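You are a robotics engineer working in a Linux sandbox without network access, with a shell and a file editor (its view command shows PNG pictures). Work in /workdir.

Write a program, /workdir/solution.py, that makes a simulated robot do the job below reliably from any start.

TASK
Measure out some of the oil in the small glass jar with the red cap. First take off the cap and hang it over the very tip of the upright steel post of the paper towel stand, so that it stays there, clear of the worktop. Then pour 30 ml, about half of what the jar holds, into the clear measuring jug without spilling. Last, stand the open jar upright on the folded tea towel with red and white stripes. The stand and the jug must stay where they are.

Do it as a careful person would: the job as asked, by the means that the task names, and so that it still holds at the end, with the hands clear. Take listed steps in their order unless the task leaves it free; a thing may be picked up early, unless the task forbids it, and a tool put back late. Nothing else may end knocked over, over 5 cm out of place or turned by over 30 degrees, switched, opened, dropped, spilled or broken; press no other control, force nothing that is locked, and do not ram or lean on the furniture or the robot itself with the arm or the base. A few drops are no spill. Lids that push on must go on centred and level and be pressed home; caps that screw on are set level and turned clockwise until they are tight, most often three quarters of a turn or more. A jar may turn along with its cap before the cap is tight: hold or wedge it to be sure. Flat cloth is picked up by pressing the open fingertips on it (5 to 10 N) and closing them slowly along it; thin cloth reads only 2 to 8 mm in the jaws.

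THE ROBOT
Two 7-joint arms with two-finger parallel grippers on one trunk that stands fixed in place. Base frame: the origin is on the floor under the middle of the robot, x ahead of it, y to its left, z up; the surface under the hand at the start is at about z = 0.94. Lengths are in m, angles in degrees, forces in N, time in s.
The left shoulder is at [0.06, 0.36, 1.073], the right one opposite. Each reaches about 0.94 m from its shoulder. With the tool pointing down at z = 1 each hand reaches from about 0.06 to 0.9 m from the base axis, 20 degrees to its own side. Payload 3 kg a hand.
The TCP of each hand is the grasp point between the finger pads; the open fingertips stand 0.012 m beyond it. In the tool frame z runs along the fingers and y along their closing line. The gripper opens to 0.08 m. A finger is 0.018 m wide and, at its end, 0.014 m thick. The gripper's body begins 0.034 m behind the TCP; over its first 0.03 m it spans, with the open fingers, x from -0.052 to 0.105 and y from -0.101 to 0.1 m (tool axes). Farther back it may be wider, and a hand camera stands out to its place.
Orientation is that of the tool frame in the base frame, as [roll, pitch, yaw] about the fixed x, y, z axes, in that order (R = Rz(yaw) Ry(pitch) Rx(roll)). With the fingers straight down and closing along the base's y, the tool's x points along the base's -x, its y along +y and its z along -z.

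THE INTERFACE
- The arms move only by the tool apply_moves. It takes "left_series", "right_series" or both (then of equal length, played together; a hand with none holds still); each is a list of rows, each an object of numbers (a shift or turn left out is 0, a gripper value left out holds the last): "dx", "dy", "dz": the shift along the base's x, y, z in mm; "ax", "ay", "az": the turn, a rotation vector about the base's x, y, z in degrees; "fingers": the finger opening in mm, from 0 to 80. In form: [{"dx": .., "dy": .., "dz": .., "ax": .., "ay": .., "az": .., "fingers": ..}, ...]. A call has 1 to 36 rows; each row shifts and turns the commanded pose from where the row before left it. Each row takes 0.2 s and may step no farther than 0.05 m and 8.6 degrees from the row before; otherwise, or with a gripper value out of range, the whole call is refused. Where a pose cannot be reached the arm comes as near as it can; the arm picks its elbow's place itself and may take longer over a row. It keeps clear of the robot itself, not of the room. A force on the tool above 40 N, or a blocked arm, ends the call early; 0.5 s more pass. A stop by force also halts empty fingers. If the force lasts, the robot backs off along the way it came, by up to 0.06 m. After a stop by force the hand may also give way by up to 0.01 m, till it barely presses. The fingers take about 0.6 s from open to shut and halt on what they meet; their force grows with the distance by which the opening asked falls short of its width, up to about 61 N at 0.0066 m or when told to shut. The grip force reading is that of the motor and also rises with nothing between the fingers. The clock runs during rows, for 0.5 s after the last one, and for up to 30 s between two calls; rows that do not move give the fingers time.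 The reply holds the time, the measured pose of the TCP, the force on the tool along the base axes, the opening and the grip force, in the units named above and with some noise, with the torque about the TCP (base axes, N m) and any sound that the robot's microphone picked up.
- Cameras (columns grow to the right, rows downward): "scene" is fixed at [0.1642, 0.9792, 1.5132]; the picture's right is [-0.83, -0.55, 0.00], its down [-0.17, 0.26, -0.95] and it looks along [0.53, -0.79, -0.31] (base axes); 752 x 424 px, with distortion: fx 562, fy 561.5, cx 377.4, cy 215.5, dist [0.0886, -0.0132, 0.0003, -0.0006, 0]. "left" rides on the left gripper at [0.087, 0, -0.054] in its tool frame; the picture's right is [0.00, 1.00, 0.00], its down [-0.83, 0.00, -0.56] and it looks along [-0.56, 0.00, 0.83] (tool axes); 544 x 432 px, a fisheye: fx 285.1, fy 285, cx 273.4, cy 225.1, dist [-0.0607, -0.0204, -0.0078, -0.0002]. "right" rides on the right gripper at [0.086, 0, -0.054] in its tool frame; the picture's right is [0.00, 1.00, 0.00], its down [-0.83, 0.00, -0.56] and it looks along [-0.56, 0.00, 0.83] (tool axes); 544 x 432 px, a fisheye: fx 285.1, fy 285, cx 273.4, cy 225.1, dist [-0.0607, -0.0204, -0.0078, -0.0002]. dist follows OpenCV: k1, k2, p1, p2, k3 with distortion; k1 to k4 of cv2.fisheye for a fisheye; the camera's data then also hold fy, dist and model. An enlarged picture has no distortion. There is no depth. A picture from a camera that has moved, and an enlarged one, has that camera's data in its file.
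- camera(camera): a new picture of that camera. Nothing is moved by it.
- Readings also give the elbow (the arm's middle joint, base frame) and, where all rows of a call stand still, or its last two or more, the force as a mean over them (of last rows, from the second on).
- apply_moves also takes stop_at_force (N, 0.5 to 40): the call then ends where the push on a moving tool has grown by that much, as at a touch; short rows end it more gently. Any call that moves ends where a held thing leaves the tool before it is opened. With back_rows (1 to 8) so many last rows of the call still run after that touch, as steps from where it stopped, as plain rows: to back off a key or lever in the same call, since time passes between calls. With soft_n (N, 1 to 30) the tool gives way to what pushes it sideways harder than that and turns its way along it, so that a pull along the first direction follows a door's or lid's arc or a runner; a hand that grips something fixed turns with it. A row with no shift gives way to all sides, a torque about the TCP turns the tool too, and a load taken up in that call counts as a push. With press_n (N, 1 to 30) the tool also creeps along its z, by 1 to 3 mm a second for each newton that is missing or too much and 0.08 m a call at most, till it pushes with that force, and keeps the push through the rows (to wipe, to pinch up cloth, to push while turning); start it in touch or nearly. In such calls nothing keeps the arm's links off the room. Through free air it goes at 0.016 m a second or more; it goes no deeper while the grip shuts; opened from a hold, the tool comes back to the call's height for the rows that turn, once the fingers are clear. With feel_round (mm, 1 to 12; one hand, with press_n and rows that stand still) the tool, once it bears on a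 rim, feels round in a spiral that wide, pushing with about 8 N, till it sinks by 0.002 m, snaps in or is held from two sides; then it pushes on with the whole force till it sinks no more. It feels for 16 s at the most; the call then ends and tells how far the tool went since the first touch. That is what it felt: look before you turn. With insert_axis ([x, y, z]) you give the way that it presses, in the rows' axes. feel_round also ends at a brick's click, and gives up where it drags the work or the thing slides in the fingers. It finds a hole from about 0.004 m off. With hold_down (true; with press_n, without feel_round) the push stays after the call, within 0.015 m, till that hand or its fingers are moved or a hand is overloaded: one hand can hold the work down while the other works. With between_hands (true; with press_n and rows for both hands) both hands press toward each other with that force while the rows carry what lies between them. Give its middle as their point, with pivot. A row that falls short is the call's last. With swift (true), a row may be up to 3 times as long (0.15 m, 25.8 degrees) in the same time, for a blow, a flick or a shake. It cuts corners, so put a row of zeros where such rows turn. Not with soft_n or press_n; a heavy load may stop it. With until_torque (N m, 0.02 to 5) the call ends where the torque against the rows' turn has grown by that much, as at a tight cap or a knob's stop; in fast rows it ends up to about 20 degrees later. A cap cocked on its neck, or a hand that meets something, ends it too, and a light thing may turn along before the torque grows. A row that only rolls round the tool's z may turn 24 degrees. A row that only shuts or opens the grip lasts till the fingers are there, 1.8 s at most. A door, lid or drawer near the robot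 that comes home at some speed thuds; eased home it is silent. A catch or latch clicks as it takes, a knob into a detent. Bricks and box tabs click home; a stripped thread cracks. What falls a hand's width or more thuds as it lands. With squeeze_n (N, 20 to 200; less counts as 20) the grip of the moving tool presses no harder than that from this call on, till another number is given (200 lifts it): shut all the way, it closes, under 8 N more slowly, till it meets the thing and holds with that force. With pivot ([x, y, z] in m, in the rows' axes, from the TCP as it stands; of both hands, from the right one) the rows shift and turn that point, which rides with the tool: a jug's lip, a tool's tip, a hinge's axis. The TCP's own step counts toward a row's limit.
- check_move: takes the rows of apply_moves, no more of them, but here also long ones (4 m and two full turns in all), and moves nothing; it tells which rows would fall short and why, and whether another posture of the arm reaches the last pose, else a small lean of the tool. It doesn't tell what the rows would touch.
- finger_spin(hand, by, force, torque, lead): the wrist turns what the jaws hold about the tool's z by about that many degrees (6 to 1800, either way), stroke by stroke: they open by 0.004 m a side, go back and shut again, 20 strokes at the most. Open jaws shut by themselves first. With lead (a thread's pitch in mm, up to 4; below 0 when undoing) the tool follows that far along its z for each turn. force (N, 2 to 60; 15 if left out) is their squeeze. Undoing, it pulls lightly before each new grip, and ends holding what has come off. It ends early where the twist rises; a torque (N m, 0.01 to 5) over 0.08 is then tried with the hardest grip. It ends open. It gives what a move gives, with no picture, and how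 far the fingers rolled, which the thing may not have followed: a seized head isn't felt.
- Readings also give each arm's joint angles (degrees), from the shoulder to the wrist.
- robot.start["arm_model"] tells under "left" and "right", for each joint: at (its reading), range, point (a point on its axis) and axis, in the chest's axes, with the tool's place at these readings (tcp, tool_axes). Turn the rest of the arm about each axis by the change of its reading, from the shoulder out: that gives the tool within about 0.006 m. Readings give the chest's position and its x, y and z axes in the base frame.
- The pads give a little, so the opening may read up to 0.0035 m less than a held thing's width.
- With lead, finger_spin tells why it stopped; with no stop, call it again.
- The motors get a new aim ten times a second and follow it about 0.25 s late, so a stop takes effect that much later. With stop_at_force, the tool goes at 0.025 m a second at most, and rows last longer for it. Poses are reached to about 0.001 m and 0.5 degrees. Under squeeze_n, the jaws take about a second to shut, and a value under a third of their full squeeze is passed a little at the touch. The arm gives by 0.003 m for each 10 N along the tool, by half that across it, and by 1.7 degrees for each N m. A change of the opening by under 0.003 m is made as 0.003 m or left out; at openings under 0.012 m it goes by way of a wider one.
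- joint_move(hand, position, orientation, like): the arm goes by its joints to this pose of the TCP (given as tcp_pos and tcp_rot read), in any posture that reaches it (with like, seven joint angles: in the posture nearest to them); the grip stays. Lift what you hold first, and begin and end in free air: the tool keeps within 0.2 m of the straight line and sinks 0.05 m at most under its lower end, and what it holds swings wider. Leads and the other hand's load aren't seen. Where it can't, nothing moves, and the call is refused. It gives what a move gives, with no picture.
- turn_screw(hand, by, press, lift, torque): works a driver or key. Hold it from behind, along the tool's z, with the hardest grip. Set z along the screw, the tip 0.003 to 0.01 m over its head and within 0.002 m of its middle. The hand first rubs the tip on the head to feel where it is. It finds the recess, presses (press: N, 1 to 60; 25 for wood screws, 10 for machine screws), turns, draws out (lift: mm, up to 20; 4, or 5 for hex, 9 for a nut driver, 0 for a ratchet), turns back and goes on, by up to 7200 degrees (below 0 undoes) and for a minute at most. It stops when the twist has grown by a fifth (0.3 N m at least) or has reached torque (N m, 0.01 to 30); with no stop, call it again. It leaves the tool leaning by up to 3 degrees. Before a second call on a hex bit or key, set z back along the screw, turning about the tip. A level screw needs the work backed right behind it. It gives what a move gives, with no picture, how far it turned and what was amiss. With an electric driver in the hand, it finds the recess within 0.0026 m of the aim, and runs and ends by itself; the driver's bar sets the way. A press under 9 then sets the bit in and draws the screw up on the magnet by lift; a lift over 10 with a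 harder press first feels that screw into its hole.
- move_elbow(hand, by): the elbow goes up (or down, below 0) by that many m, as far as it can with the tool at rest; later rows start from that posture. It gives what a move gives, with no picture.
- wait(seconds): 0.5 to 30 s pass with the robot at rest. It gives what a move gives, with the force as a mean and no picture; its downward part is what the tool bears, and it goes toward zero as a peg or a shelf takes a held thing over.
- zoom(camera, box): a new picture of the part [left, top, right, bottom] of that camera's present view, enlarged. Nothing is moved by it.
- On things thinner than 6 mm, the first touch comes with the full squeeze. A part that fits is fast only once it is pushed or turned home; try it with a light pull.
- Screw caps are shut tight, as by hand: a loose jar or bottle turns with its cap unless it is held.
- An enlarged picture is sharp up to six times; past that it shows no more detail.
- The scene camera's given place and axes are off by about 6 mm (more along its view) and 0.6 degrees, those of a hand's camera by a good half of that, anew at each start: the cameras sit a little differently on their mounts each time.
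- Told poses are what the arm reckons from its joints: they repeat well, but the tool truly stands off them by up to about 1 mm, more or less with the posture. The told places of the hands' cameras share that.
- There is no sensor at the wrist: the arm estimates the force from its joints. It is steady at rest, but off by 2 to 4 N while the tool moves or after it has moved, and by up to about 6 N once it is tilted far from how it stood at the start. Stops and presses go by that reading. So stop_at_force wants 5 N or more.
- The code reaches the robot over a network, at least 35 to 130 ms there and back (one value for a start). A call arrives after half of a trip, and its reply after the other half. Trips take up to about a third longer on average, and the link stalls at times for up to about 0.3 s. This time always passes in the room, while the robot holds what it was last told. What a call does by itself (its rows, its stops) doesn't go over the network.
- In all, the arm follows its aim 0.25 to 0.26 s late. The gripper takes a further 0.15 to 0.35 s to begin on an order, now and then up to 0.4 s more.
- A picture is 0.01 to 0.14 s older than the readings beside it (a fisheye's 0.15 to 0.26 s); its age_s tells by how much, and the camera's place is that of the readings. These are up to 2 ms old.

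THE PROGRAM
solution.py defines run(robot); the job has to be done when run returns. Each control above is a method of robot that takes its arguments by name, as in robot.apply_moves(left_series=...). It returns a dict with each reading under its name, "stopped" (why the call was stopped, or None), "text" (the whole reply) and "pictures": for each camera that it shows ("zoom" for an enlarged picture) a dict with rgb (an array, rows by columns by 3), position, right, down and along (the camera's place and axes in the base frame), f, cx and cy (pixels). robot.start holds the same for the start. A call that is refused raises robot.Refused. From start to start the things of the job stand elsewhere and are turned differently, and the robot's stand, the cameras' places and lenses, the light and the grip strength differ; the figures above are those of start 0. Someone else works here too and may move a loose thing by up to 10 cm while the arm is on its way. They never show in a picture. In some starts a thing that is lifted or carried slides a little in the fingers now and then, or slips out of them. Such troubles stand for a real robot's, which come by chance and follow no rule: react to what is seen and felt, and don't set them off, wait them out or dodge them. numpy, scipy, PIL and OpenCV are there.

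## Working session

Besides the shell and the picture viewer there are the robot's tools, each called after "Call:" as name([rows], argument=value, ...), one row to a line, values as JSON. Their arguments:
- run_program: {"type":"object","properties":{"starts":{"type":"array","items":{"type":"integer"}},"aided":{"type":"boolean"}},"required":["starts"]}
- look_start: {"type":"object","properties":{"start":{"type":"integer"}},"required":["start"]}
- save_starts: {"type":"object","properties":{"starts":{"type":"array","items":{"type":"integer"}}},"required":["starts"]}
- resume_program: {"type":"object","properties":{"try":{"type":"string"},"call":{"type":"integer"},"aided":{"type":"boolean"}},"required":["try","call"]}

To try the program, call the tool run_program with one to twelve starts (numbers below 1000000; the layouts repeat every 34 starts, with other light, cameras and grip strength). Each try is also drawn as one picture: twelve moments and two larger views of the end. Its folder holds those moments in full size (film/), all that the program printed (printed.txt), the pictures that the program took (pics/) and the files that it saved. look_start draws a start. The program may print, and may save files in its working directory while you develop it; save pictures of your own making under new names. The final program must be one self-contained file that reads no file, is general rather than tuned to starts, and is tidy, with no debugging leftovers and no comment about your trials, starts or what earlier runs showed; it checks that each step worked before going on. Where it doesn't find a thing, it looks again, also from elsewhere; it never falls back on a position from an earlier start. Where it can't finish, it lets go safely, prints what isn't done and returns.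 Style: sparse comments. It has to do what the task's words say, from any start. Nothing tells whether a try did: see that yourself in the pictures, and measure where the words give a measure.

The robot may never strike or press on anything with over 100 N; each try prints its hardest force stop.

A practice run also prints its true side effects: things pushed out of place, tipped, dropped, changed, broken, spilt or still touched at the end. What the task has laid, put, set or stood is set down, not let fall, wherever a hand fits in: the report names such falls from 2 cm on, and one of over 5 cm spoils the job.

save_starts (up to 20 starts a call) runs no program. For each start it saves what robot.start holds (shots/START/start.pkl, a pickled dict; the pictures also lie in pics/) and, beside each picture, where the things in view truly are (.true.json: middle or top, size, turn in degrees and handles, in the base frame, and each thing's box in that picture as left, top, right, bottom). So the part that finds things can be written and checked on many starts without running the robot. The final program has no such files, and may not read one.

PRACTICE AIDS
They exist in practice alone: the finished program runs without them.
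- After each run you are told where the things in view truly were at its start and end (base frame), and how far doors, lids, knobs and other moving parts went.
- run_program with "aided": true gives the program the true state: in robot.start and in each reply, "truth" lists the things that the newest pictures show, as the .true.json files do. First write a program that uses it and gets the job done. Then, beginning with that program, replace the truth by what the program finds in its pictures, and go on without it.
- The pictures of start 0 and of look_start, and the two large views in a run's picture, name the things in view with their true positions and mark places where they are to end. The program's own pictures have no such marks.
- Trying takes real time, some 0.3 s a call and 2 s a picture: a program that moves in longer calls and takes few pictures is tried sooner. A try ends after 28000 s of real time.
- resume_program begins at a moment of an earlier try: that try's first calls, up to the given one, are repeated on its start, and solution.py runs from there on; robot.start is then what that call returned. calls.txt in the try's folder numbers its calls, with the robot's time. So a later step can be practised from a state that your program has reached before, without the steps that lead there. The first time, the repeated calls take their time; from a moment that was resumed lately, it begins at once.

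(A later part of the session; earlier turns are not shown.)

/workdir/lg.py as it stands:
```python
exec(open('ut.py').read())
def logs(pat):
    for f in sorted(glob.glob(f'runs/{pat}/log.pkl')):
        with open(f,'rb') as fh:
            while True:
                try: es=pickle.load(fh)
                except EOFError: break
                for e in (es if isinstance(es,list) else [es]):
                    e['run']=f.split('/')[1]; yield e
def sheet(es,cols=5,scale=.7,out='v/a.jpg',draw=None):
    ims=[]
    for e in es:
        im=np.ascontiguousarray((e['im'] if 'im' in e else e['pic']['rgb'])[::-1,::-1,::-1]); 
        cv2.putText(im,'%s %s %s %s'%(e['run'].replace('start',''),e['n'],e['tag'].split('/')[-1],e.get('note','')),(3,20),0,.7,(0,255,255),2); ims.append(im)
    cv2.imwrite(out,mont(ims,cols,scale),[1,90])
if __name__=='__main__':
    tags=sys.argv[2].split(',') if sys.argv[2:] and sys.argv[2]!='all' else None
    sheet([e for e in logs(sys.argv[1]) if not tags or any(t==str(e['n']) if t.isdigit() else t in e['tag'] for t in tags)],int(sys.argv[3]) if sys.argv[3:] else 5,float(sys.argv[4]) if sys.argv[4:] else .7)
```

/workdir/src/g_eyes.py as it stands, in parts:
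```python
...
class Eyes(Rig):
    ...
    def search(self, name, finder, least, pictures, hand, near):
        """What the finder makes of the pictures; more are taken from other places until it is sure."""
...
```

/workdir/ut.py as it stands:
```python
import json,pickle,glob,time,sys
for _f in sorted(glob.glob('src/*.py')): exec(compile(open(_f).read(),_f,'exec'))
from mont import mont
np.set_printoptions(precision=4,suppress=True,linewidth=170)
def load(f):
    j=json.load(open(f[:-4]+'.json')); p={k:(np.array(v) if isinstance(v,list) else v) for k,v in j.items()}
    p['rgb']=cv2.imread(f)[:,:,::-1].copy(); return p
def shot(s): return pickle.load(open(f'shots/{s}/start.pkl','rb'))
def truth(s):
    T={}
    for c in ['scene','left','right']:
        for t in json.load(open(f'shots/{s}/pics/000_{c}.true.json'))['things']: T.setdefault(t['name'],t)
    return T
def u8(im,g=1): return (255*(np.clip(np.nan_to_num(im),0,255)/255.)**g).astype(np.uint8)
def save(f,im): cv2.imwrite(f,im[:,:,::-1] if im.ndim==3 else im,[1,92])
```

View /workdir/v/a.jpg

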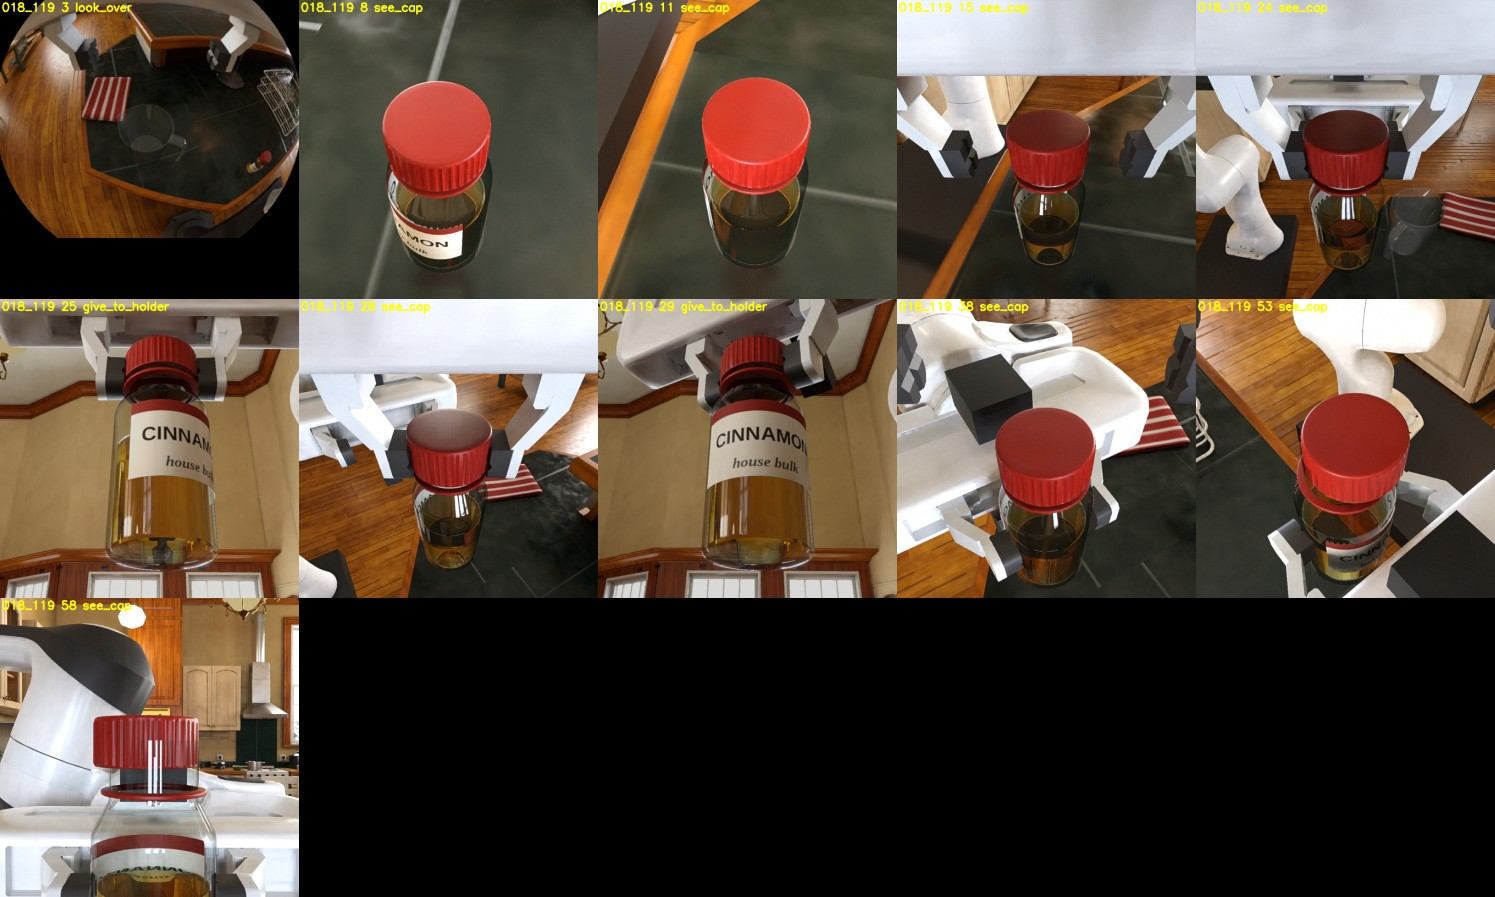

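```bash
cd /workdir && python3 - <<'E'
import glob,re,collections
C=collections.Counter()
for f in sorted(glob.glob('runs/01[4-8]_*/dev.txt')):
    L=[l for l in open(f) if 'unscrew' in l and 'PIC' not in l]
    z=lambda l: float(re.search(r'\[[^,]*, [^,]*, ([^\]]*)\]',l).group(1))
    out=[]
    for i,l in enumerate(L):
        if ' finge ' in l:
            z0=[z(x) for x in L[:i] if 'unscrew/slide' in x]
            nxt=[z(x) for x in L[i+1:i+4] if '/feel' in x]
            out.append('rise %.1f %s %s | %s'%((z(l)-z0[-1])*1000 if z0 else -1, [round((x-z(l))*1000,1) for x in nxt], re.search(r'rolled: [^|]*',l).group(0) if 'rolled' in l else '', l.split('stopped:')[-1].strip()[:60]))
    print(f[5:17],*out)
E
```

```text
014_start32/
014_start37/
014_start38/
014_start42/
014_start43/
014_start46/
014_start48/
014_start49/
014_start50/
014_start53/
014_start57/
014_start66/
015_start18/ rise 8.2 [12.3, -6.8] rolled: -250.0 | it has come off its thread and is still held
015_start32/ rise 7.2 [12.0, -7.1] rolled: -250.0 | it has come off its thread and is still held
015_start37/ rise 7.1 [12.5, -6.9] rolled: -280.0 | it has come off its thread and is still held
015_start38/ rise 7.4 [12.5, -6.0] rolled: -280.0 | it has come off its thread and is still held
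015_start42/ rise 7.4 [12.4, -6.5] rolled: -250.0 | it has come off its thread and is still held
015_start43/ rise 8.0 [12.3, -6.4] rolled: -280.0 | it has come off its thread and is still held
015_start48/ rise 7.2 [11.9, -6.2] rolled: -250.0 | it has come off its thread and is still held
015_start49/ rise 8.1 [11.8, -4.9] rolled: -280.0 | it has come off its thread and is still held
015_start50/ rise 7.3 [12.4, -6.1] rolled: -250.0 | it has come off its thread and is still held
015_start53/ rise 7.8 [11.9, -6.3] rolled: -250.0 | it has come off its thread and is still held
015_start57/ rise 7.3 [12.2, -7.0] rolled: -280.0 | it has come off its thread and is still held
015_start6/d rise 7.6 [12.0, -6.1] rolled: -250.0 | it has come off its thread and is still held
016_start100 rise 7.2 [12.3, -6.2] rolled: -250.0 | it has come off its thread and is still held
016_start71/ rise 8.3 [11.5, -7.1] rolled: -280.0 | it has come off its thread and is still held
016_start72/ rise 7.3 [12.2, -5.8] rolled: -280.0 | it has come off its thread and is still held
016_start74/ rise 7.1 [11.4, -6.1] rolled: -250.0 | it has come off its thread and is still held
016_start76/ rise 7.5 [12.3, -5.6] rolled: -250.0 | it has come off its thread and is still held
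016_start77/ rise 7.8 [12.2, -7.5] rolled: -280.0 | it has come off its thread and is still held
016_start82/ rise 7.6 [11.6, -6.8] rolled: -250.0 | it has come off its thread and is still held
016_start83/
016_start84/ rise 7.1 [12.1, -6.0] rolled: -250.0 | it has come off its thread and is still held
016_start86/ rise 6.9 [12.6, -6.1] rolled: -250.0 | it has come off its thread and is still held
016_start87/ rise 7.0 [12.2, -6.4] rolled: -250.0 | it has come off its thread and is still held
016_start91/ rise 8.3 [11.7, -7.0] rolled: -280.0 | it has come off its thread and is still held
017_start103 rise 7.6 [11.6, -6.5] rolled: -250.0 | it has come off its thread and is still held
017_start104 rise 7.4 [12.1, -1.0] rolled: -280.0 | it has come off its thread and is still held
017_start105 rise 7.6 [12.5, -6.5] rolled: -280.0 | it has come off its thread and is still held
017_start106 rise 7.2 [12.4, -6.4] rolled: -280.0 | it has come off its thread and is still held
017_start107 rise 6.8 [11.8, -6.2] rolled: -280.0 | it has come off its thread and is still held
017_start108
017_start109 rise 8.1 [11.7, -7.7] rolled: -280.0 | it has come off its thread and is still held
017_start110 rise 7.0 [11.5, -6.7] rolled: -250.0 | it has come off its thread and is still held
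017_start111 rise 8.0 [12.0, -5.7] rolled: -280.0 | it has come off its thread and is still held
017_start112 rise 7.0 [12.7, -6.0] rolled: -280.0 | it has come off its thread and is still held
017_start113
017_start114 rise 7.6 [12.6, -6.1] rolled: -280.0 | it has come off its thread and is still held
018_start115 rise 7.4 [12.0, -6.3] rolled: -250.0 | it has come off its thread and is still held
018_start116 rise 7.8 [11.9, -6.7] rolled: -250.0 | it has come off its thread and is still held
018_start117 rise 7.2 [11.6, -6.8] rolled: -280.0 | it has come off its thread and is still held
018_start118
018_start119 rise 8.2 [11.8, 5.2] rolled: -280.0 | it has come off its thread and is still held
018_start120 rise 7.9 [11.4, -6.6] rolled: -250.0 | it has come off its thread and is still held
018_start121 rise 7.2 [12.1, -6.4] rolled: -250.0 | it has come off its thread and is still held
018_start122 rise 7.6 [11.9, -6.6] rolled: -280.0 | it has come off its thread and is still held
018_start123 rise 7.7 [11.9, -6.9] rolled: -250.0 | it has come off its thread and is still held
018_start124 rise 7.0 [12.7, -6.4] rolled: -280.0 | it has come off its thread and is still held
018_start125 rise 8.2 [11.9, -7.2] rolled: -280.0 | it has come off its thread and is still held
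018_start126 rise 7.7 [11.4, -7.0] rolled: -250.0 | it has come off its thread and is still held
```

```bash
cd /workdir && cut -c1-250 runs/018_start123/dev.txt | sed 's/attempt.//' | awk '/DEV DROP/{f=1} f' | sed -n '18,72p'; python3 lg.py "018_start123" rest_cap,take_cap,fetch_cap 5 0.55
```

```text
100 hang/fetch_cap/park/reach joint 199.1 left [0.4661, 0.1818, 1.3628] F [1.6, -1.6, 0.1] w 0.044 0.0799  dq 1
101 hang/fetch_cap/park/reach joint 200.5 left [0.4202, 0.39, 1.3731] F [1.7, -3.3, 0.5] w 0.044 0.0799  dq 1
102 hang/fetch_cap/search/look_over/reach joint 202.7 right [0.5323, -0.1262, 1.3254] F [-0.1, -0.2, 0.7] w 0.044 0.0799  dq 1
104   PIC hang/fetch_cap/search/look_over right {'left': [0.4193, 0.3912, 1.332]} TRUE foot [0.42, 0.389, 1.3305] 1 -166.0 cap [0.52, -0.048, 0.958] 0
      find_cap (([0.517, -0.0496, 0.949] [0.0, 0.0, 1.0]) 0.9999) (0.5s)
105 hang/fetch_cap/take_fallen/reach joint 206.2 right [0.5171, -0.0494, 1.0371] F [0.3, 0.3, 0.2] w 0.044 0.0799  dq 4
106 hang/fetch_cap/take_fallen/approach/slide apply 207.4 right [0.5172, -0.0493, 0.9974] F [-0.1, -0.4, 0.8] w 0.044 0.0799  
107 hang/fetch_cap/take_fallen/approach/feel apply 210.2 right [0.5162, -0.0498, 0.9569] F [-0.4, 0.4, 0.5] w 0.044 0.0799  
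108 hang/fetch_cap/take_fallen/grip apply 213.9 right [0.5172, -0.0493, 0.9573] F [0.0, -0.4, 0.0] w 0.044 0.0381  
109 hang/fetch_cap/take_fallen/shift/slide apply 216.9 right [0.5169, -0.05, 1.0374] F [-0.2, -0.4, -0.3] w 0.044 0.0381  
110 hang/fetch_cap/park/reach joint 219.0 right [0.4197, -0.3903, 1.3723] F [1.7, 1.0, 1.0] w 0.044 0.0381  dq 0
111 hang/rest_cap/show_jar/reach joint 221.0 left [0.4014, 0.0483, 1.3057] F [0.7, -0.8, 0.4] w 0.044 0.0381  dq 0
112 hang/rest_cap/show_jar/slide apply 222.3 left [0.4009, -0.001, 1.3057] F [1.0, -0.4, 0.8] w 0.044 0.0381  
113 hang/rest_cap/carry_over/reach joint 224.4 right [0.4548, -0.1901, 1.4376] F [0.2, -0.4, 0.6] w 0.044 0.0381  dq 0
114 hang/rest_cap/carry_over/reach joint 226.2 right [0.3996, 0.0007, 1.4356] F [-1.1, -1.7, 0.7] w 0.044 0.0378  dq 3
116   PIC hang/rest_cap/sight_jar right {'left': [0.4002, -0.0001, 1.2643], 'right': [0.4002, 0.0002, 1.4176]} TRUE foot [0.401, -0.002, 1.2625] 1 -167.0 cap [0.403, 0.002, 1.436] 0
      fit_ring ([0.4009, -0.0011, 1.261] 0.8476) (0.0s)
117   PIC hang/rest_cap/see_held_cap right {'left': [0.4002, 0.0001, 1.261], 'right': [0.4002, 0.0002, 1.4176]} TRUE foot [0.401, -0.002, 1.2625] 1 -167.0 cap [0.403, 0.002, 1.436] 0
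      fit_cap ([0.4016, 0.0008, 1.4378] 0.5623) (0.0s)
      fit_held_cap ([0.4065, 0.0042, 1.4336] 0.5623) (0.1s)
118 hang/rest_cap/touch_down/slide apply 228.4 right [0.394, -0.0035, 1.4127] F [-0.9, 0.2, 1.1] w 0.044 0.0378  
119 hang/rest_cap/touch_down/feel apply 232.9 right [0.3941, -0.0034, 1.3819] F [1.0, 0.6, 2.4] w 0.044 0.0378 stopped in row 20 (right hand): the force on the tool changed by as much as was asked; the commanded pose now lies on the row's lin
120 hang/rest_cap apply 250.1 right [0.3959, -0.0076, 1.3803] F [2.5, -0.3, 7.1] w 0.044 0.0378  
121 hang/rest_cap/slide apply 251.1 right [0.3943, -0.0045, 1.3809] F [3.1, -2.5, 5.5] w 0.044 0.0378  
122 hang/rest_cap/let_go/grip apply 252.6 right [0.3934, -0.0028, 1.3777] F [0.4, -0.8, 1.3] w 0.044 0.054  
123 hang/rest_cap/let_go/back_off/shift/slide apply 254.0 right [0.3946, -0.0033, 1.4282] F [-0.2, 0.2, -0.8] w 0.044 0.054  
124 hang/rest_cap/let_go/grip apply 255.7 right [0.3947, -0.0032, 1.4282] F [-0.4, 0.6, -0.6] w 0.044 0.0799  
125 hang/take_cap/show_jar/slide apply 256.5 left [0.4012, -0.0016, 1.3095] F [0.3, -1.5, -0.3] w 0.044 0.0799  
126 hang/take_cap/reach joint 257.5 right [0.4004, -0.0002, 1.4414] F [0.4, -0.1, 0.0] w 0.044 0.0799  dq 0
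128   PIC hang/take_cap/see_cap right {'left': [0.3996, -0.0004, 1.2654]} TRUE foot [0.401, -0.003, 1.2675] 1 -167.0 cap [0.395, -0.005, 1.382] 31
      fit_cap ([0.3953, -0.005, 1.3807] 0.939) (0.2s)
129 hang/take_cap/reach joint 261.1 right [0.3207, 0.0135, 1.4843] F [0.0, -0.2, 1.4] w 0.044 0.0799  dq 4
130 hang/take_cap/reach joint_move RAISED joint_move was refused: it found no way there; nothing moved 261.1 [0.4006, -0.0023, 1.3096] [0.3207, 0.0135, 1.4843]
DRAW BACK joint_move was refused: it found no way there; nothing moved
131 draw_back/draw_back/grip apply 262.5 right [0.3205, 0.0137, 1.4835] F [0.1, -0.3, 1.8] w 0.044 0.0799  
132 draw_back/draw_back/back_off/shift/slide apply 263.9 right [0.334, -0.0151, 1.5222] F [-0.7, -0.4, 1.1] w 0.044 0.0799  
133 draw_back/draw_back/park/reach joint 266.1 right [0.4198, -0.3904, 1.3726] F [0.4, 0.8, -0.1] w 0.044 0.0799  dq 1
134 hang/take_cap/show_jar/slide apply 266.8 left [0.4006, -0.0021, 1.3096] F [1.1, -3.1, 1.7] w 0.044 0.0799  
135 hang/take_cap/reach joint 268.9 right [0.4574, -0.1885, 1.4386] F [0.2, 0.4, -0.7] w 0.044 0.0799  dq 1
136 hang/take_cap/reach joint 270.6 right [0.3993, 0.0001, 1.4409] F [0.1, -0.5, 0.5] w 0.044 0.0799  dq 6
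138   PIC hang/take_cap/see_cap right {'left': [0.3996, -0.0002, 1.2654]} TRUE foot [0.401, -0.003, 1.2675] 1 -166.0 cap [0.396, -0.005, 1.382] 31
      fit_cap ([0.3954, -0.0048, 1.3806] 0.9379) (0.2s)
139 hang/take_cap/reach joint 273.7 right [0.3745, -0.0233, 1.4455] F [-0.2, -0.1, 0.9] w 0.044 0.0799  dq 5
140 hang/take_cap/reach joint 275.1 right [0.3602, -0.0628, 1.4746] F [1.4, 0.2, 0.5] w 0.044 0.0799  dq 0
141 hang/take_cap/reach joint_move RAISED joint_move was refused: it found no way there; nothing moved 275.1 [0.4007, -0.0024, 1.3096] [0.3602, -0.0628, 1.4746]
DRAW BACK joint_move was refused: it found no way there; nothing moved
142 draw_back/draw_back/grip apply 276.6 right [0.3601, -0.0626, 1.4745] F [0.4, 0.4, 0.3] w 0.044 0.0799  
143 draw_back/draw_back/back_off/shift/slide apply 277.9 right [0.3757, -0.092, 1.5111] F [0.6, -0.1, 0.8] w 0.044 0.0799  
144 draw_back/draw_back/park/reach joint 280.4 right [0.4198, -0.3898, 1.3727] F [-0.5, 0.9, 1.2] w 0.044 0.0799  dq 0
145 hang/take_cap/show_jar/slide apply 281.1 left [0.4007, -0.002, 1.3096] F [1.6, -3.1, 0.9] w 0.044 0.0799  
146 hang/take_cap/reach joint 283.0 right [0.4551, -0.1837, 1.4396] F [-0.9, -0.5, 0.1] w 0.044 0.0799  dq 1
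147 hang/take_cap/reach joint 284.8 right [0.3995, -0.0001, 1.4407] F [0.4, -0.6, -0.1] w 0.044 0.0799  dq 4
149   PIC hang/take_cap/see_cap right {'left': [0.3998, -0.0006, 1.2653]} TRUE foot [0.401, -0.003, 1.2675] 1 -167.0 cap [0.396, -0.005, 1.382] 31
      fit_cap ([0.3951, -0.0053, 1.3811] 0.9361) (0.2s)
150 hang/take_cap/reach joint 288.2 right [0.3477, 0.0368, 1.4933] F [0.7, 1.1, 1.5] w 0.044 0.0799  dq 1
```

View /workdir/v/a.jpg

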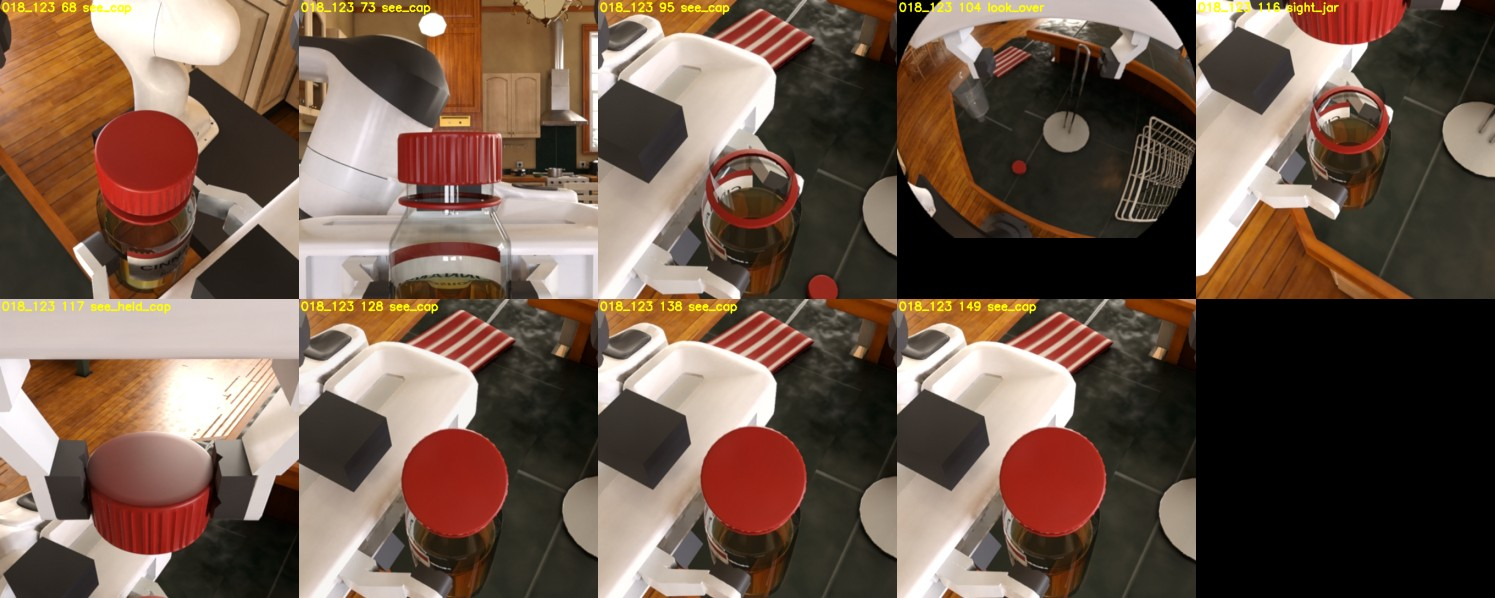

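```bash
cd /workdir && for s in 124 126; do echo == $s; grep -A2 "hang_cap" runs/018_start$s/dev.txt | grep -v "^--\|reach joint\|see_post/slide" | cut -c1-200 | sed 's/attempt.hang.hang_cap.//; s/{.left.: [^]]*], //; s/TRUE foot [^c]*cap/TRUE cap/' | tail -28; done; export OMP_NUM_THREADS=1; sed -i 's/01\[67\]_/018_/' t14.py; python3 t14.py 0 > /tmp/a.txt & python3 t14.py 1 > /tmp/b.txt; wait; sort /tmp/a.txt /tmp/b.txt
```

```text
== 124
99   PIC see_held_cap right 'right': [0.6503, -0.0574, 1.2733]} TRUE cap [0.652, -0.057, 1.29] 0
      fit_cap ([0.6506, -0.058, 1.2919] 0.7827) (0.1s)
      fit_held_cap ([0.6516, -0.057, 1.2925] 0.7827) (0.1s)
102   PIC see_post/see_post right 'right': [0.6512, -0.0567, 1.2745]} TRUE cap [0.652, -0.057, 1.29] 0
105   PIC see_post/see_post right 'right': [0.6886, -0.1037, 1.2742]} TRUE cap [0.689, -0.104, 1.29] 0
108   PIC see_post/see_post right 'right': [0.7262, -0.1503, 1.2736]} TRUE cap [0.727, -0.151, 1.29] 0
      fit_post ([0.7342, -0.0651, 1.2537] 164.0132 0.704) (4.8s)
111   PIC see_held_cap right 'right': [0.6505, -0.0551, 1.2739]} TRUE cap [0.651, -0.055, 1.29] 0
      fit_cap ([0.6507, -0.0546, 1.2911] 0.8912) (0.0s)
      fit_held_cap ([0.65, -0.0551, 1.2907] 0.8912) (0.1s)
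114   PIC see_post/see_post right 'right': [0.6502, -0.0554, 1.2728]} TRUE cap [0.651, -0.055, 1.29] 0
117   PIC see_post/see_post right 'right': [0.6875, -0.102, 1.2728]} TRUE cap [0.688, -0.102, 1.29] 0
120   PIC see_post/see_post right 'right': [0.7252, -0.1492, 1.2725]} TRUE cap [0.726, -0.149, 1.29] 0
      fit_post ([0.7347, -0.0652, 1.2539] 164.3566 0.7072) (4.7s)
121   PIC see_held_cap right 'right': [0.7252, -0.1492, 1.2725]} TRUE cap [0.726, -0.149, 1.29] 0
      fit_cap ([0.7251, -0.1492, 1.2906] 0.8646) (0.0s)
      fit_held_cap ([0.7248, -0.1494, 1.2904] 0.8646) (0.1s)
122 shift/slide apply 235.1 right [0.7343, -0.0649, 1.2789] F [0.9, 0.5, -1.7] w 0.0444 0.038  
124   PIC balance_cap/see_legs right 'right': [0.7344, -0.0653, 1.2681]} TRUE cap [0.736, -0.065, 1.285] 0
      fit_legs ([0.7347, -0.0652, 1.2539] 0.6942) (0.0s)
125 balance_cap/shift/slide apply 237.1 right [0.7344, -0.0653, 1.2791] F [0.9, 0.5, -1.8] w 0.0444 0.038  
126 balance_cap/feel apply 241.5 right [0.7344, -0.0652, 1.2494] F [0.6, 0.2, -1.6] w 0.0444 0.038 stopped in row 19 (right hand): the force on the tool changed by as much as was
128   PIC balance_cap/see_legs right 'right': [0.7344, -0.0651, 1.2384]} TRUE cap [0.736, -0.065, 1.256] 0
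      fit_legs ([0.7347, -0.0652, 1.2539] 0.6417) (0.0s)
129 let_go/grip apply 244.2 right [0.7344, -0.0651, 1.2494] F [0.5, 0.4, -2.0] w 0.0444 0.06  
130 let_go/back_off/shift/slide apply 246.0 right [0.69, -0.101, 1.2892] F [1.2, 1.5, -1.8] w 0.0444 0.06  
131 let_go/grip apply 247.7 right [0.6899, -0.1008, 1.2893] F [1.2, 1.4, -1.8] w 0.0444 0.08  
133   PIC cap_hangs right {'left': [0.4, 0.0004, 1.2647]} TRUE cap [0.735, -0.069, 1.245] 60
== 126
164   PIC see_held_cap right 'right': [0.6967, -0.0474, 1.2738]} TRUE cap [0.697, -0.047, 1.29] 0
      fit_cap ([0.6966, -0.0474, 1.2919] 0.7768) (0.0s)
      fit_held_cap ([0.6986, -0.0456, 1.2932] 0.7768) (0.1s)
167   PIC see_post/see_post right 'right': [0.6992, -0.0449, 1.2741]} TRUE cap [0.697, -0.046, 1.289] 0
170   PIC see_post/see_post right 'right': [0.7356, -0.0925, 1.2741]} TRUE cap [0.734, -0.093, 1.289] 0
173   PIC see_post/see_post right 'right': [0.7723, -0.1403, 1.2748]} TRUE cap [0.77, -0.141, 1.29] 0
      fit_post ([0.7871, -0.0544, 1.2543] 168.4011 0.7176) (4.4s)
177   PIC see_held_cap right 'right': [0.7098, -0.0844, 1.2745]} TRUE cap [0.709, -0.086, 1.29] 0
      fit_cap ([0.7102, -0.084, 1.2921] 0.776) (0.0s)
      fit_held_cap ([0.71, -0.0846, 1.2918] 0.776) (0.1s)
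180   PIC see_post/see_post right 'right': [0.7097, -0.0845, 1.2739]} TRUE cap [0.709, -0.086, 1.29] 0
183   PIC see_post/see_post right 'right': [0.7652, -0.1076, 1.2737]} TRUE cap [0.764, -0.109, 1.29] 0
186   PIC see_post/see_post right 'right': [0.8212, -0.1302, 1.2736]} TRUE cap [0.82, -0.131, 1.29] 0
      fit_post ([0.7863, -0.0542, 1.2544] 168.6355 0.7914) (4.3s)
187   PIC see_held_cap right 'right': [0.8212, -0.1302, 1.2736]} TRUE cap [0.82, -0.131, 1.29] 0
      fit_cap ([0.8207, -0.1299, 1.2915] 0.7429) (0.0s)
      fit_held_cap ([0.8208, -0.13, 1.2914] 0.7429) (0.1s)
188 shift/slide apply 345.0 right [0.7852, -0.0569, 1.2797] F [1.4, -0.9, 0.1] w 0.0444 0.0378  
190   PIC balance_cap/see_legs right 'right': [0.7865, -0.0546, 1.2692]} TRUE cap [0.785, -0.056, 1.285] 1
      fit_legs ([0.7868, -0.0545, 1.2544] 0.7514) (0.0s)
191 balance_cap/shift/slide apply 346.9 right [0.7854, -0.0573, 1.2797] F [1.3, -0.8, 0.1] w 0.0444 0.0378  
192 balance_cap/feel apply 351.2 right [0.7859, -0.0573, 1.2501] F [-0.5, 0.3, 0.6] w 0.0444 0.0378 stopped in row 19 (right hand): the force on the tool changed by as much as wa
194   PIC balance_cap/see_legs right 'right': [0.787, -0.0544, 1.2396]} TRUE cap [0.786, -0.056, 1.256] 1
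      fit_legs ([0.7868, -0.0545, 1.2544] 0.5421) (0.0s)
195 let_go/grip apply 354.1 right [0.7859, -0.0571, 1.2501] F [-0.3, 0.4, -0.1] w 0.0444 0.0598  
196 let_go/back_off/shift/slide apply 355.8 right [0.7639, -0.1103, 1.2894] F [1.0, 1.8, -0.1] w 0.0444 0.0598  
197 let_go/grip apply 357.6 right [0.7639, -0.1103, 1.2894] F [1.1, 1.4, -0.2] w 0.0444 0.0798  
199   PIC cap_hangs right {'left': [0.4004, 0.0007, 1.264]} TRUE cap [0.785, -0.059, 1.245] 60
018_start116 n6 dl 0.2 | was yaw +0.1 lat +0.3 | cal yaw +0.0 fit 0.77 raw +0.0 lat +0.2 | all yaw +0.4 fit 0.69 raw +0.2 lat +0.4
018_start117 n3 dl 0.0 | was yaw +0.8 lat -0.6 | cal yaw +0.7 fit 0.69 raw -1.0 lat -0.6
018_start124 n6 dl 0.0 | was yaw +0.4 lat -0.6 | cal yaw +0.3 fit 0.70 raw -0.4 lat -0.5 | all yaw +0.0 fit 0.70 raw -0.4 lat -0.5
018_start126 n6 dl -0.3 | was yaw -0.4 lat -0.3 | cal yaw -0.7 fit 0.79 raw -0.3 lat -0.4 | all yaw -0.8 fit 0.73 raw -0.4 lat -0.4
```

```bash
cd /workdir && cut -c1-250 runs/018_start118/dev.txt | sed 's/attempt.//' | sed -n '20,100p'
```

```text
15   PIC open_jar/pick_jar/grip_from_above/see_cap right {} TRUE foot [0.597, -0.275, 0.9395] 0 144.0 cap [0.597, -0.275, 1.046] 0
      fit_cap ([0.5976, -0.2745, 1.046] 0.6157) (0.0s)
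16 open_jar/pick_jar/grip_from_above/shut_on/grip apply 44.7 right [0.5971, -0.276, 1.0362] F [0.4, 1.5, 0.3] w 0.0799 0.0381  
17 open_jar/pick_jar/shift/slide apply 46.9 right [0.5967, -0.2756, 1.0559] F [0.4, 3.5, -3.0] w 0.0799 0.0377  
18 open_jar/pick_jar/shift/slide apply 48.5 right [0.5974, -0.2757, 1.1167] F [-1.1, 1.8, -1.2] w 0.0799 0.0377  
19 open_jar/give_to_holder/slide apply 51.1 right [0.5972, -0.2753, 1.0766] F [0.4, 1.6, -2.5] w 0.0799 0.0377  
DEV DROP
23 open_jar/give_to_holder/give_to_holder/present/reach joint 59.3 right [0.5689, -0.141, 1.2233] F [1.0, 1.9, -2.5] w 0.0799 0.0377  dq 3
24 open_jar/give_to_holder/give_to_holder/present/reach joint 60.9 right [0.4003, 0.0, 1.3608] F [0.8, 1.5, -2.7] w 0.0799 0.0377  dq 5
25 open_jar/give_to_holder/give_to_holder/stand_by/reach joint 62.8 left [0.4122, 0.2176, 1.3177] F [1.5, -1.3, -0.4] w 0.0799 0.0377  dq 1
26 open_jar/give_to_holder/give_to_holder/stand_by/reach joint 64.5 left [0.3999, 0.1196, 1.3075] F [2.8, 0.0, -1.3] w 0.0799 0.0377  dq 0
28   PIC open_jar/give_to_holder/give_to_holder/hanging_foot/see_cap right {'right': [0.3998, -0.0, 1.2648]} TRUE foot [0.4, 0.0, 1.2635] 1 161.0 cap [0.4, 0.0, 1.37] 1
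      fit_cap ([0.3998, -0.0, 1.3707] 0.7123) (0.0s)
29   PIC open_jar/give_to_holder/give_to_holder left {'right': [0.3998, -0.0, 1.2647]} TRUE foot [0.4, 0.0, 1.2635] 1 161.0 cap [0.4, 0.0, 1.37] 1
      fit_label (80.1048 [0.4013, -0.0, 1.2627] 0.7853999733924866) (0.0s)
30 open_jar/give_to_holder/give_to_holder/take_jar/approach/slide apply 67.9 left [0.4004, 0.0378, 1.307] F [3.5, -1.2, -1.2] w 0.0799 0.0377  
31 open_jar/give_to_holder/give_to_holder/take_jar/approach/feel apply 70.7 left [0.3995, -0.0015, 1.3067] F [3.3, -0.1, 0.4] w 0.0799 0.0377  
32 open_jar/give_to_holder/give_to_holder/take_jar/shut_on/grip apply 73.1 left [0.4, -0.0014, 1.3065] F [3.9, -0.5, -0.2] w 0.0448 0.0377  
33 open_jar/give_to_holder/give_to_holder/take_jar/let_go/grip apply 75.3 right [0.4029, -0.0016, 1.3611] F [7.4, 1.1, 1.2] w 0.0448 0.0529  
34 open_jar/give_to_holder/give_to_holder/take_jar/let_go/back_off/shift/slide apply 76.7 right [0.405, 0.0005, 1.3788] F [0.1, 2.3, 0.2] w 0.0448 0.0536 stopped in row 4 (left hand): the force on the tool passed its limit at 43 N (the readin
DRAW BACK the right hand was stopped: stopped in row 4 (left hand): the force on the tool passed its limit at 43 N (the readings are from after the stop); the commanded pose is now the measured one
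35 draw_back/draw_back/grip apply 78.5 right [0.4099, -0.0023, 1.3784] F [13.8, 1.9, 0.3] w 0.0448 0.0784  
36 draw_back/draw_back/back_off/shift/slide apply 79.9 right [0.4127, 0.0012, 1.3957] F [1.6, 2.7, -1.4] w 0.0448 0.0795 stopped in row 4 (right hand): the force on the tool passed its limit at 51 N (the readings are from after the stop); the
37 draw_back/draw_back/park/reach joint 81.1 right [0.4103, -0.0147, 1.4015] F [0.9, 1.3, 0.3] w 0.0448 0.0795 stopped (right hand): the force on the tool passed its limit at 47 N (the readings are from after the stop); the commanded pose is 
38 open_jar/take_by_cap/grip_cap/reach joint 82.5 right [0.3896, -0.0101, 1.4451] F [-1.4, 1.1, -0.2] w 0.0448 0.0795  dq 6
40   PIC open_jar/take_by_cap/grip_cap/see_cap right {'left': [0.3908, -0.0105, 1.3034]} TRUE foot [0.39, -0.01, 1.3025] 1 160.0 cap [0.39, -0.011, 1.409] 1
      fit_cap ([0.3912, -0.0109, 1.4096] 0.9824) (0.4s)
41 open_jar/take_by_cap/grip_cap/approach/slide apply 84.9 right [0.3916, -0.0109, 1.44] F [-0.7, 2.1, 0.4] w 0.0448 0.0795  
42 open_jar/take_by_cap/grip_cap/approach/feel apply 87.7 right [0.3918, -0.0112, 1.4004] F [-2.8, -0.1, 0.0] w 0.0444 0.0795  
43 open_jar/take_by_cap/grip_cap/shut_on/grip apply 89.9 right [0.3907, -0.0112, 1.3999] F [-3.7, 1.7, 1.3] w 0.0444 0.0381  
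44 open_jar/take_by_cap/let_go/grip apply 91.7 left [0.3908, -0.0113, 1.3453] F [2.9, -2.2, -0.8] w 0.0607 0.0381  
45 open_jar/take_by_cap/let_go/back_off/shift/slide apply 93.7 left [0.3931, 0.0787, 1.3443] F [3.8, -1.1, -0.7] w 0.0607 0.0381  
46 open_jar/take_by_cap/let_go/grip apply 95.4 left [0.3936, 0.0788, 1.3443] F [3.7, -0.6, -1.1] w 0.0795 0.0381  
47 open_jar/give_to_holder/give_to_holder/present/reach joint 96.5 right [0.3994, -0.0001, 1.3609] F [0.6, 1.9, 0.9] w 0.0795 0.0381  dq 6
48 open_jar/give_to_holder/give_to_holder/stand_by/reach joint 97.5 left [0.4, 0.1208, 1.3065] F [3.0, -1.5, -0.1] w 0.0795 0.0381  dq 0
50   PIC open_jar/give_to_holder/give_to_holder/hanging_foot/see_cap right {'right': [0.4001, 0.0002, 1.2646]} TRUE foot [0.4, 0.001, 1.2635] 1 160.0 cap [0.4, 0.0, 1.37] 1
      fit_cap ([0.4002, 0.0002, 1.3702] 0.7768) (0.0s)
51   PIC open_jar/give_to_holder/give_to_holder left {'right': [0.4002, 0.0002, 1.2642]} TRUE foot [0.4, 0.001, 1.2635] 1 160.0 cap [0.4, 0.0, 1.37] 1
      fit_label (75.5034 [0.3992, 0.0002, 1.2652] 0.7689999938011169) (0.0s)
52 open_jar/give_to_holder/give_to_holder/take_jar/approach/slide apply 100.8 left [0.4002, 0.0375, 1.3063] F [3.5, -1.3, 0.6] w 0.0795 0.0381  
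53 open_jar/give_to_holder/give_to_holder/take_jar/approach/feel apply 103.6 left [0.4002, -0.0011, 1.3059] F [2.9, -1.4, -0.2] w 0.0795 0.0381  
54 open_jar/give_to_holder/give_to_holder/take_jar/shut_on/grip apply 105.6 left [0.4003, -0.001, 1.3059] F [2.8, -1.3, -0.4] w 0.0448 0.0381  
55 open_jar/give_to_holder/give_to_holder/take_jar/let_go/grip apply 107.4 right [0.403, -0.0014, 1.3608] F [7.9, -0.5, -0.2] w 0.0448 0.0533  
56 open_jar/give_to_holder/give_to_holder/take_jar/let_go/back_off/shift/slide apply 108.9 right [0.4048, 0.0006, 1.3779] F [0.5, 1.9, -0.7] w 0.0448 0.054 stopped in row 4 (right hand): the force on the tool passed its limit at 44 N (the rea
DRAW BACK the right hand was stopped: stopped in row 4 (right hand): the force on the tool passed its limit at 44 N (the readings are from after the stop); the commanded pose is now the measured one
57 draw_back/draw_back/grip apply 110.7 right [0.4096, -0.0023, 1.3779] F [14.4, 1.4, 1.5] w 0.0448 0.0788  
58 draw_back/draw_back/back_off/shift/slide apply 112.1 right [0.4132, 0.0008, 1.3979] F [0.8, 3.2, 0.7] w 0.0444 0.0799 stopped in row 4 (right hand): the force on the tool passed its limit at 53 N (the readings are from after the stop); the
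59 draw_back/draw_back/park/reach joint 114.2 right [0.4674, -0.2148, 1.4402] F [1.8, 1.0, 0.4] w 0.0455 0.0799  dq 0
60 draw_back/draw_back/park/reach joint 116.0 right [0.4197, -0.3902, 1.3726] F [-2.0, 0.9, 0.4] w 0.0455 0.0799  dq 0
61 open_jar/take_by_cap/grip_cap/reach joint 117.4 right [0.3955, -0.3112, 1.4013] F [-0.8, 0.4, -0.7] w 0.0455 0.0799  dq 0
62 open_jar/take_by_cap/grip_cap/reach joint 119.0 right [0.4215, -0.1503, 1.4417] F [0.7, 1.8, -0.4] w 0.0455 0.0799  dq 1
63 open_jar/take_by_cap/grip_cap/reach joint 120.7 right [0.3922, -0.002, 1.4404] F [-1.0, 1.6, -0.7] w 0.0455 0.0799  dq 4
65   PIC open_jar/take_by_cap/grip_cap/see_cap right {'left': [0.3931, -0.0016, 1.3003]} TRUE foot [0.392, -0.007, 1.3035] 26 172.0 cap [0.393, -0.027, 1.405] 26
      fit_cap ([0.394, -0.0226, 1.4026] 0.8369) (0.4s)
66 open_jar/take_by_cap/grip_cap/approach/slide apply 123.2 right [0.3943, -0.0228, 1.4322] F [0.9, 2.7, -0.3] w 0.0455 0.0799  
67 open_jar/take_by_cap/grip_cap/approach/feel apply 126.0 right [0.3942, -0.0228, 1.3928] F [0.6, 2.0, -0.5] w 0.0455 0.0799  
68 open_jar/take_by_cap/grip_cap/shut_on/grip apply 128.0 right [0.3933, -0.0227, 1.3928] F [-1.1, 2.1, -0.2] w 0.0455 0.0381  
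69 open_jar/take_by_cap/let_go/grip apply 129.8 left [0.3923, -0.0014, 1.3423] F [2.6, 0.0, -1.0] w 0.0614 0.0381  
70 open_jar/take_by_cap/let_go/back_off/shift/slide apply 131.8 left [0.3936, 0.0883, 1.3392] F [2.4, -1.7, -0.2] w 0.0614 0.0381  
71 open_jar/take_by_cap/let_go/grip apply 133.4 left [0.3935, 0.0884, 1.3393] F [2.4, -1.3, -0.2] w 0.0799 0.0381  
72 open_jar/give_to_holder/give_to_holder/present/reach joint 134.3 right [0.3989, 0.0002, 1.3612] F [-1.3, 1.8, 0.3] w 0.0799 0.0381  dq 0
73 open_jar/give_to_holder/give_to_holder/stand_by/reach joint 135.3 left [0.4, 0.1205, 1.3067] F [2.4, -2.8, 0.1] w 0.0799 0.0381  dq 0
75   PIC open_jar/give_to_holder/give_to_holder/hanging_foot/see_cap right {'right': [0.4002, -0.0003, 1.2644]} TRUE foot [0.399, 0.016, 1.2705] 26 171.0 cap [0.399, -0.004, 1.373] 26
      fit_cap ([0.4002, -0.0004, 1.3752] 0.5523) (0.0s)
76   PIC open_jar/give_to_holder/give_to_holder left {'right': [0.4002, -0.0004, 1.2692]} TRUE foot [0.399, 0.016, 1.2705] 26 171.0 cap [0.399, -0.004, 1.373] 26
      fit_label (270.1125 [0.4002, -0.0004, 1.2692] 0.0) (0.0s)
77 open_jar/give_to_holder/give_to_holder/present/reach joint 138.7 right [0.3764, -0.0392, 1.4268] F [0.0, 1.6, -1.8] w 0.0799 0.0381  dq 1
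78 open_jar/give_to_holder/give_to_holder/present/reach joint 140.4 right [0.347, -0.0487, 1.462] F [-0.1, 0.9, 0.9] w 0.0799 0.0381  dq 0
79 open_jar/give_to_holder/give_to_holder/present/reach joint 142.2 right [0.3317, -0.0324, 1.4614] F [-1.0, 0.8, -3.0] w 0.0799 0.0381  dq 2
80 open_jar/give_to_holder/give_to_holder/present/reach joint 143.7 right [0.4012, 0.0001, 1.3564] F [0.5, 2.5, -0.5] w 0.0799 0.0381  dq 2
82   PIC open_jar/give_to_holder/give_to_holder/hanging_foot/see_cap right {'right': [0.4008, -0.0001, 1.2647]} TRUE foot [0.402, -0.015, 1.2665] 25 -9.0 cap [0.401, 0.004, 1.369] 25
      fit_cap ([0.4007, 0.0001, 1.3712] 0.5093) (0.0s)
83   PIC open_jar/give_to_holder/give_to_holder left {'right': [0.4007, 0.0001, 1.2652]} TRUE foot [0.402, -0.015, 1.2665] 25 -9.0 cap [0.401, 0.004, 1.369] 25
      fit_label (270.2574 [0.4007, 0.0001, 1.2652] 0.0) (0.0s)
84 open_jar/give_to_holder/give_to_holder/present/reach joint 147.1 right [0.3451, -0.0377, 1.4346] F [1.5, 0.4, 0.8] w 0.0799 0.0381  dq 2
85 open_jar/give_to_holder/give_to_holder/present/reach joint 149.0 right [0.365, -0.0544, 1.4318] F [-0.5, 1.5, -0.6] w 0.0799 0.0377  dq 0
86 open_jar/give_to_holder/give_to_holder/present/reach joint 151.1 right [0.3992, -0.0001, 1.3558] F [-0.3, 2.6, -2.6] w 0.0799 0.0377  dq 2
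88   PIC open_jar/give_to_holder/give_to_holder/hanging_foot/see_cap right {'right': [0.3998, -0.0003, 1.265]} TRUE foot [0.399, 0.016, 1.2665] 26 170.0 cap [0.399, -0.004, 1.368] 26
      fit_cap ([0.3999, -0.0002, 1.3704] 0.554) (0.0s)
89   PIC open_jar/give_to_holder/give_to_holder left {'right': [0.3999, -0.0002, 1.2644]} TRUE foot [0.399, 0.016, 1.2665] 26 170.0 cap [0.399, -0.004, 1.368] 26
      fit_label (270.0267 [0.3999, -0.0002, 1.2644] 0.0) (0.0s)
```

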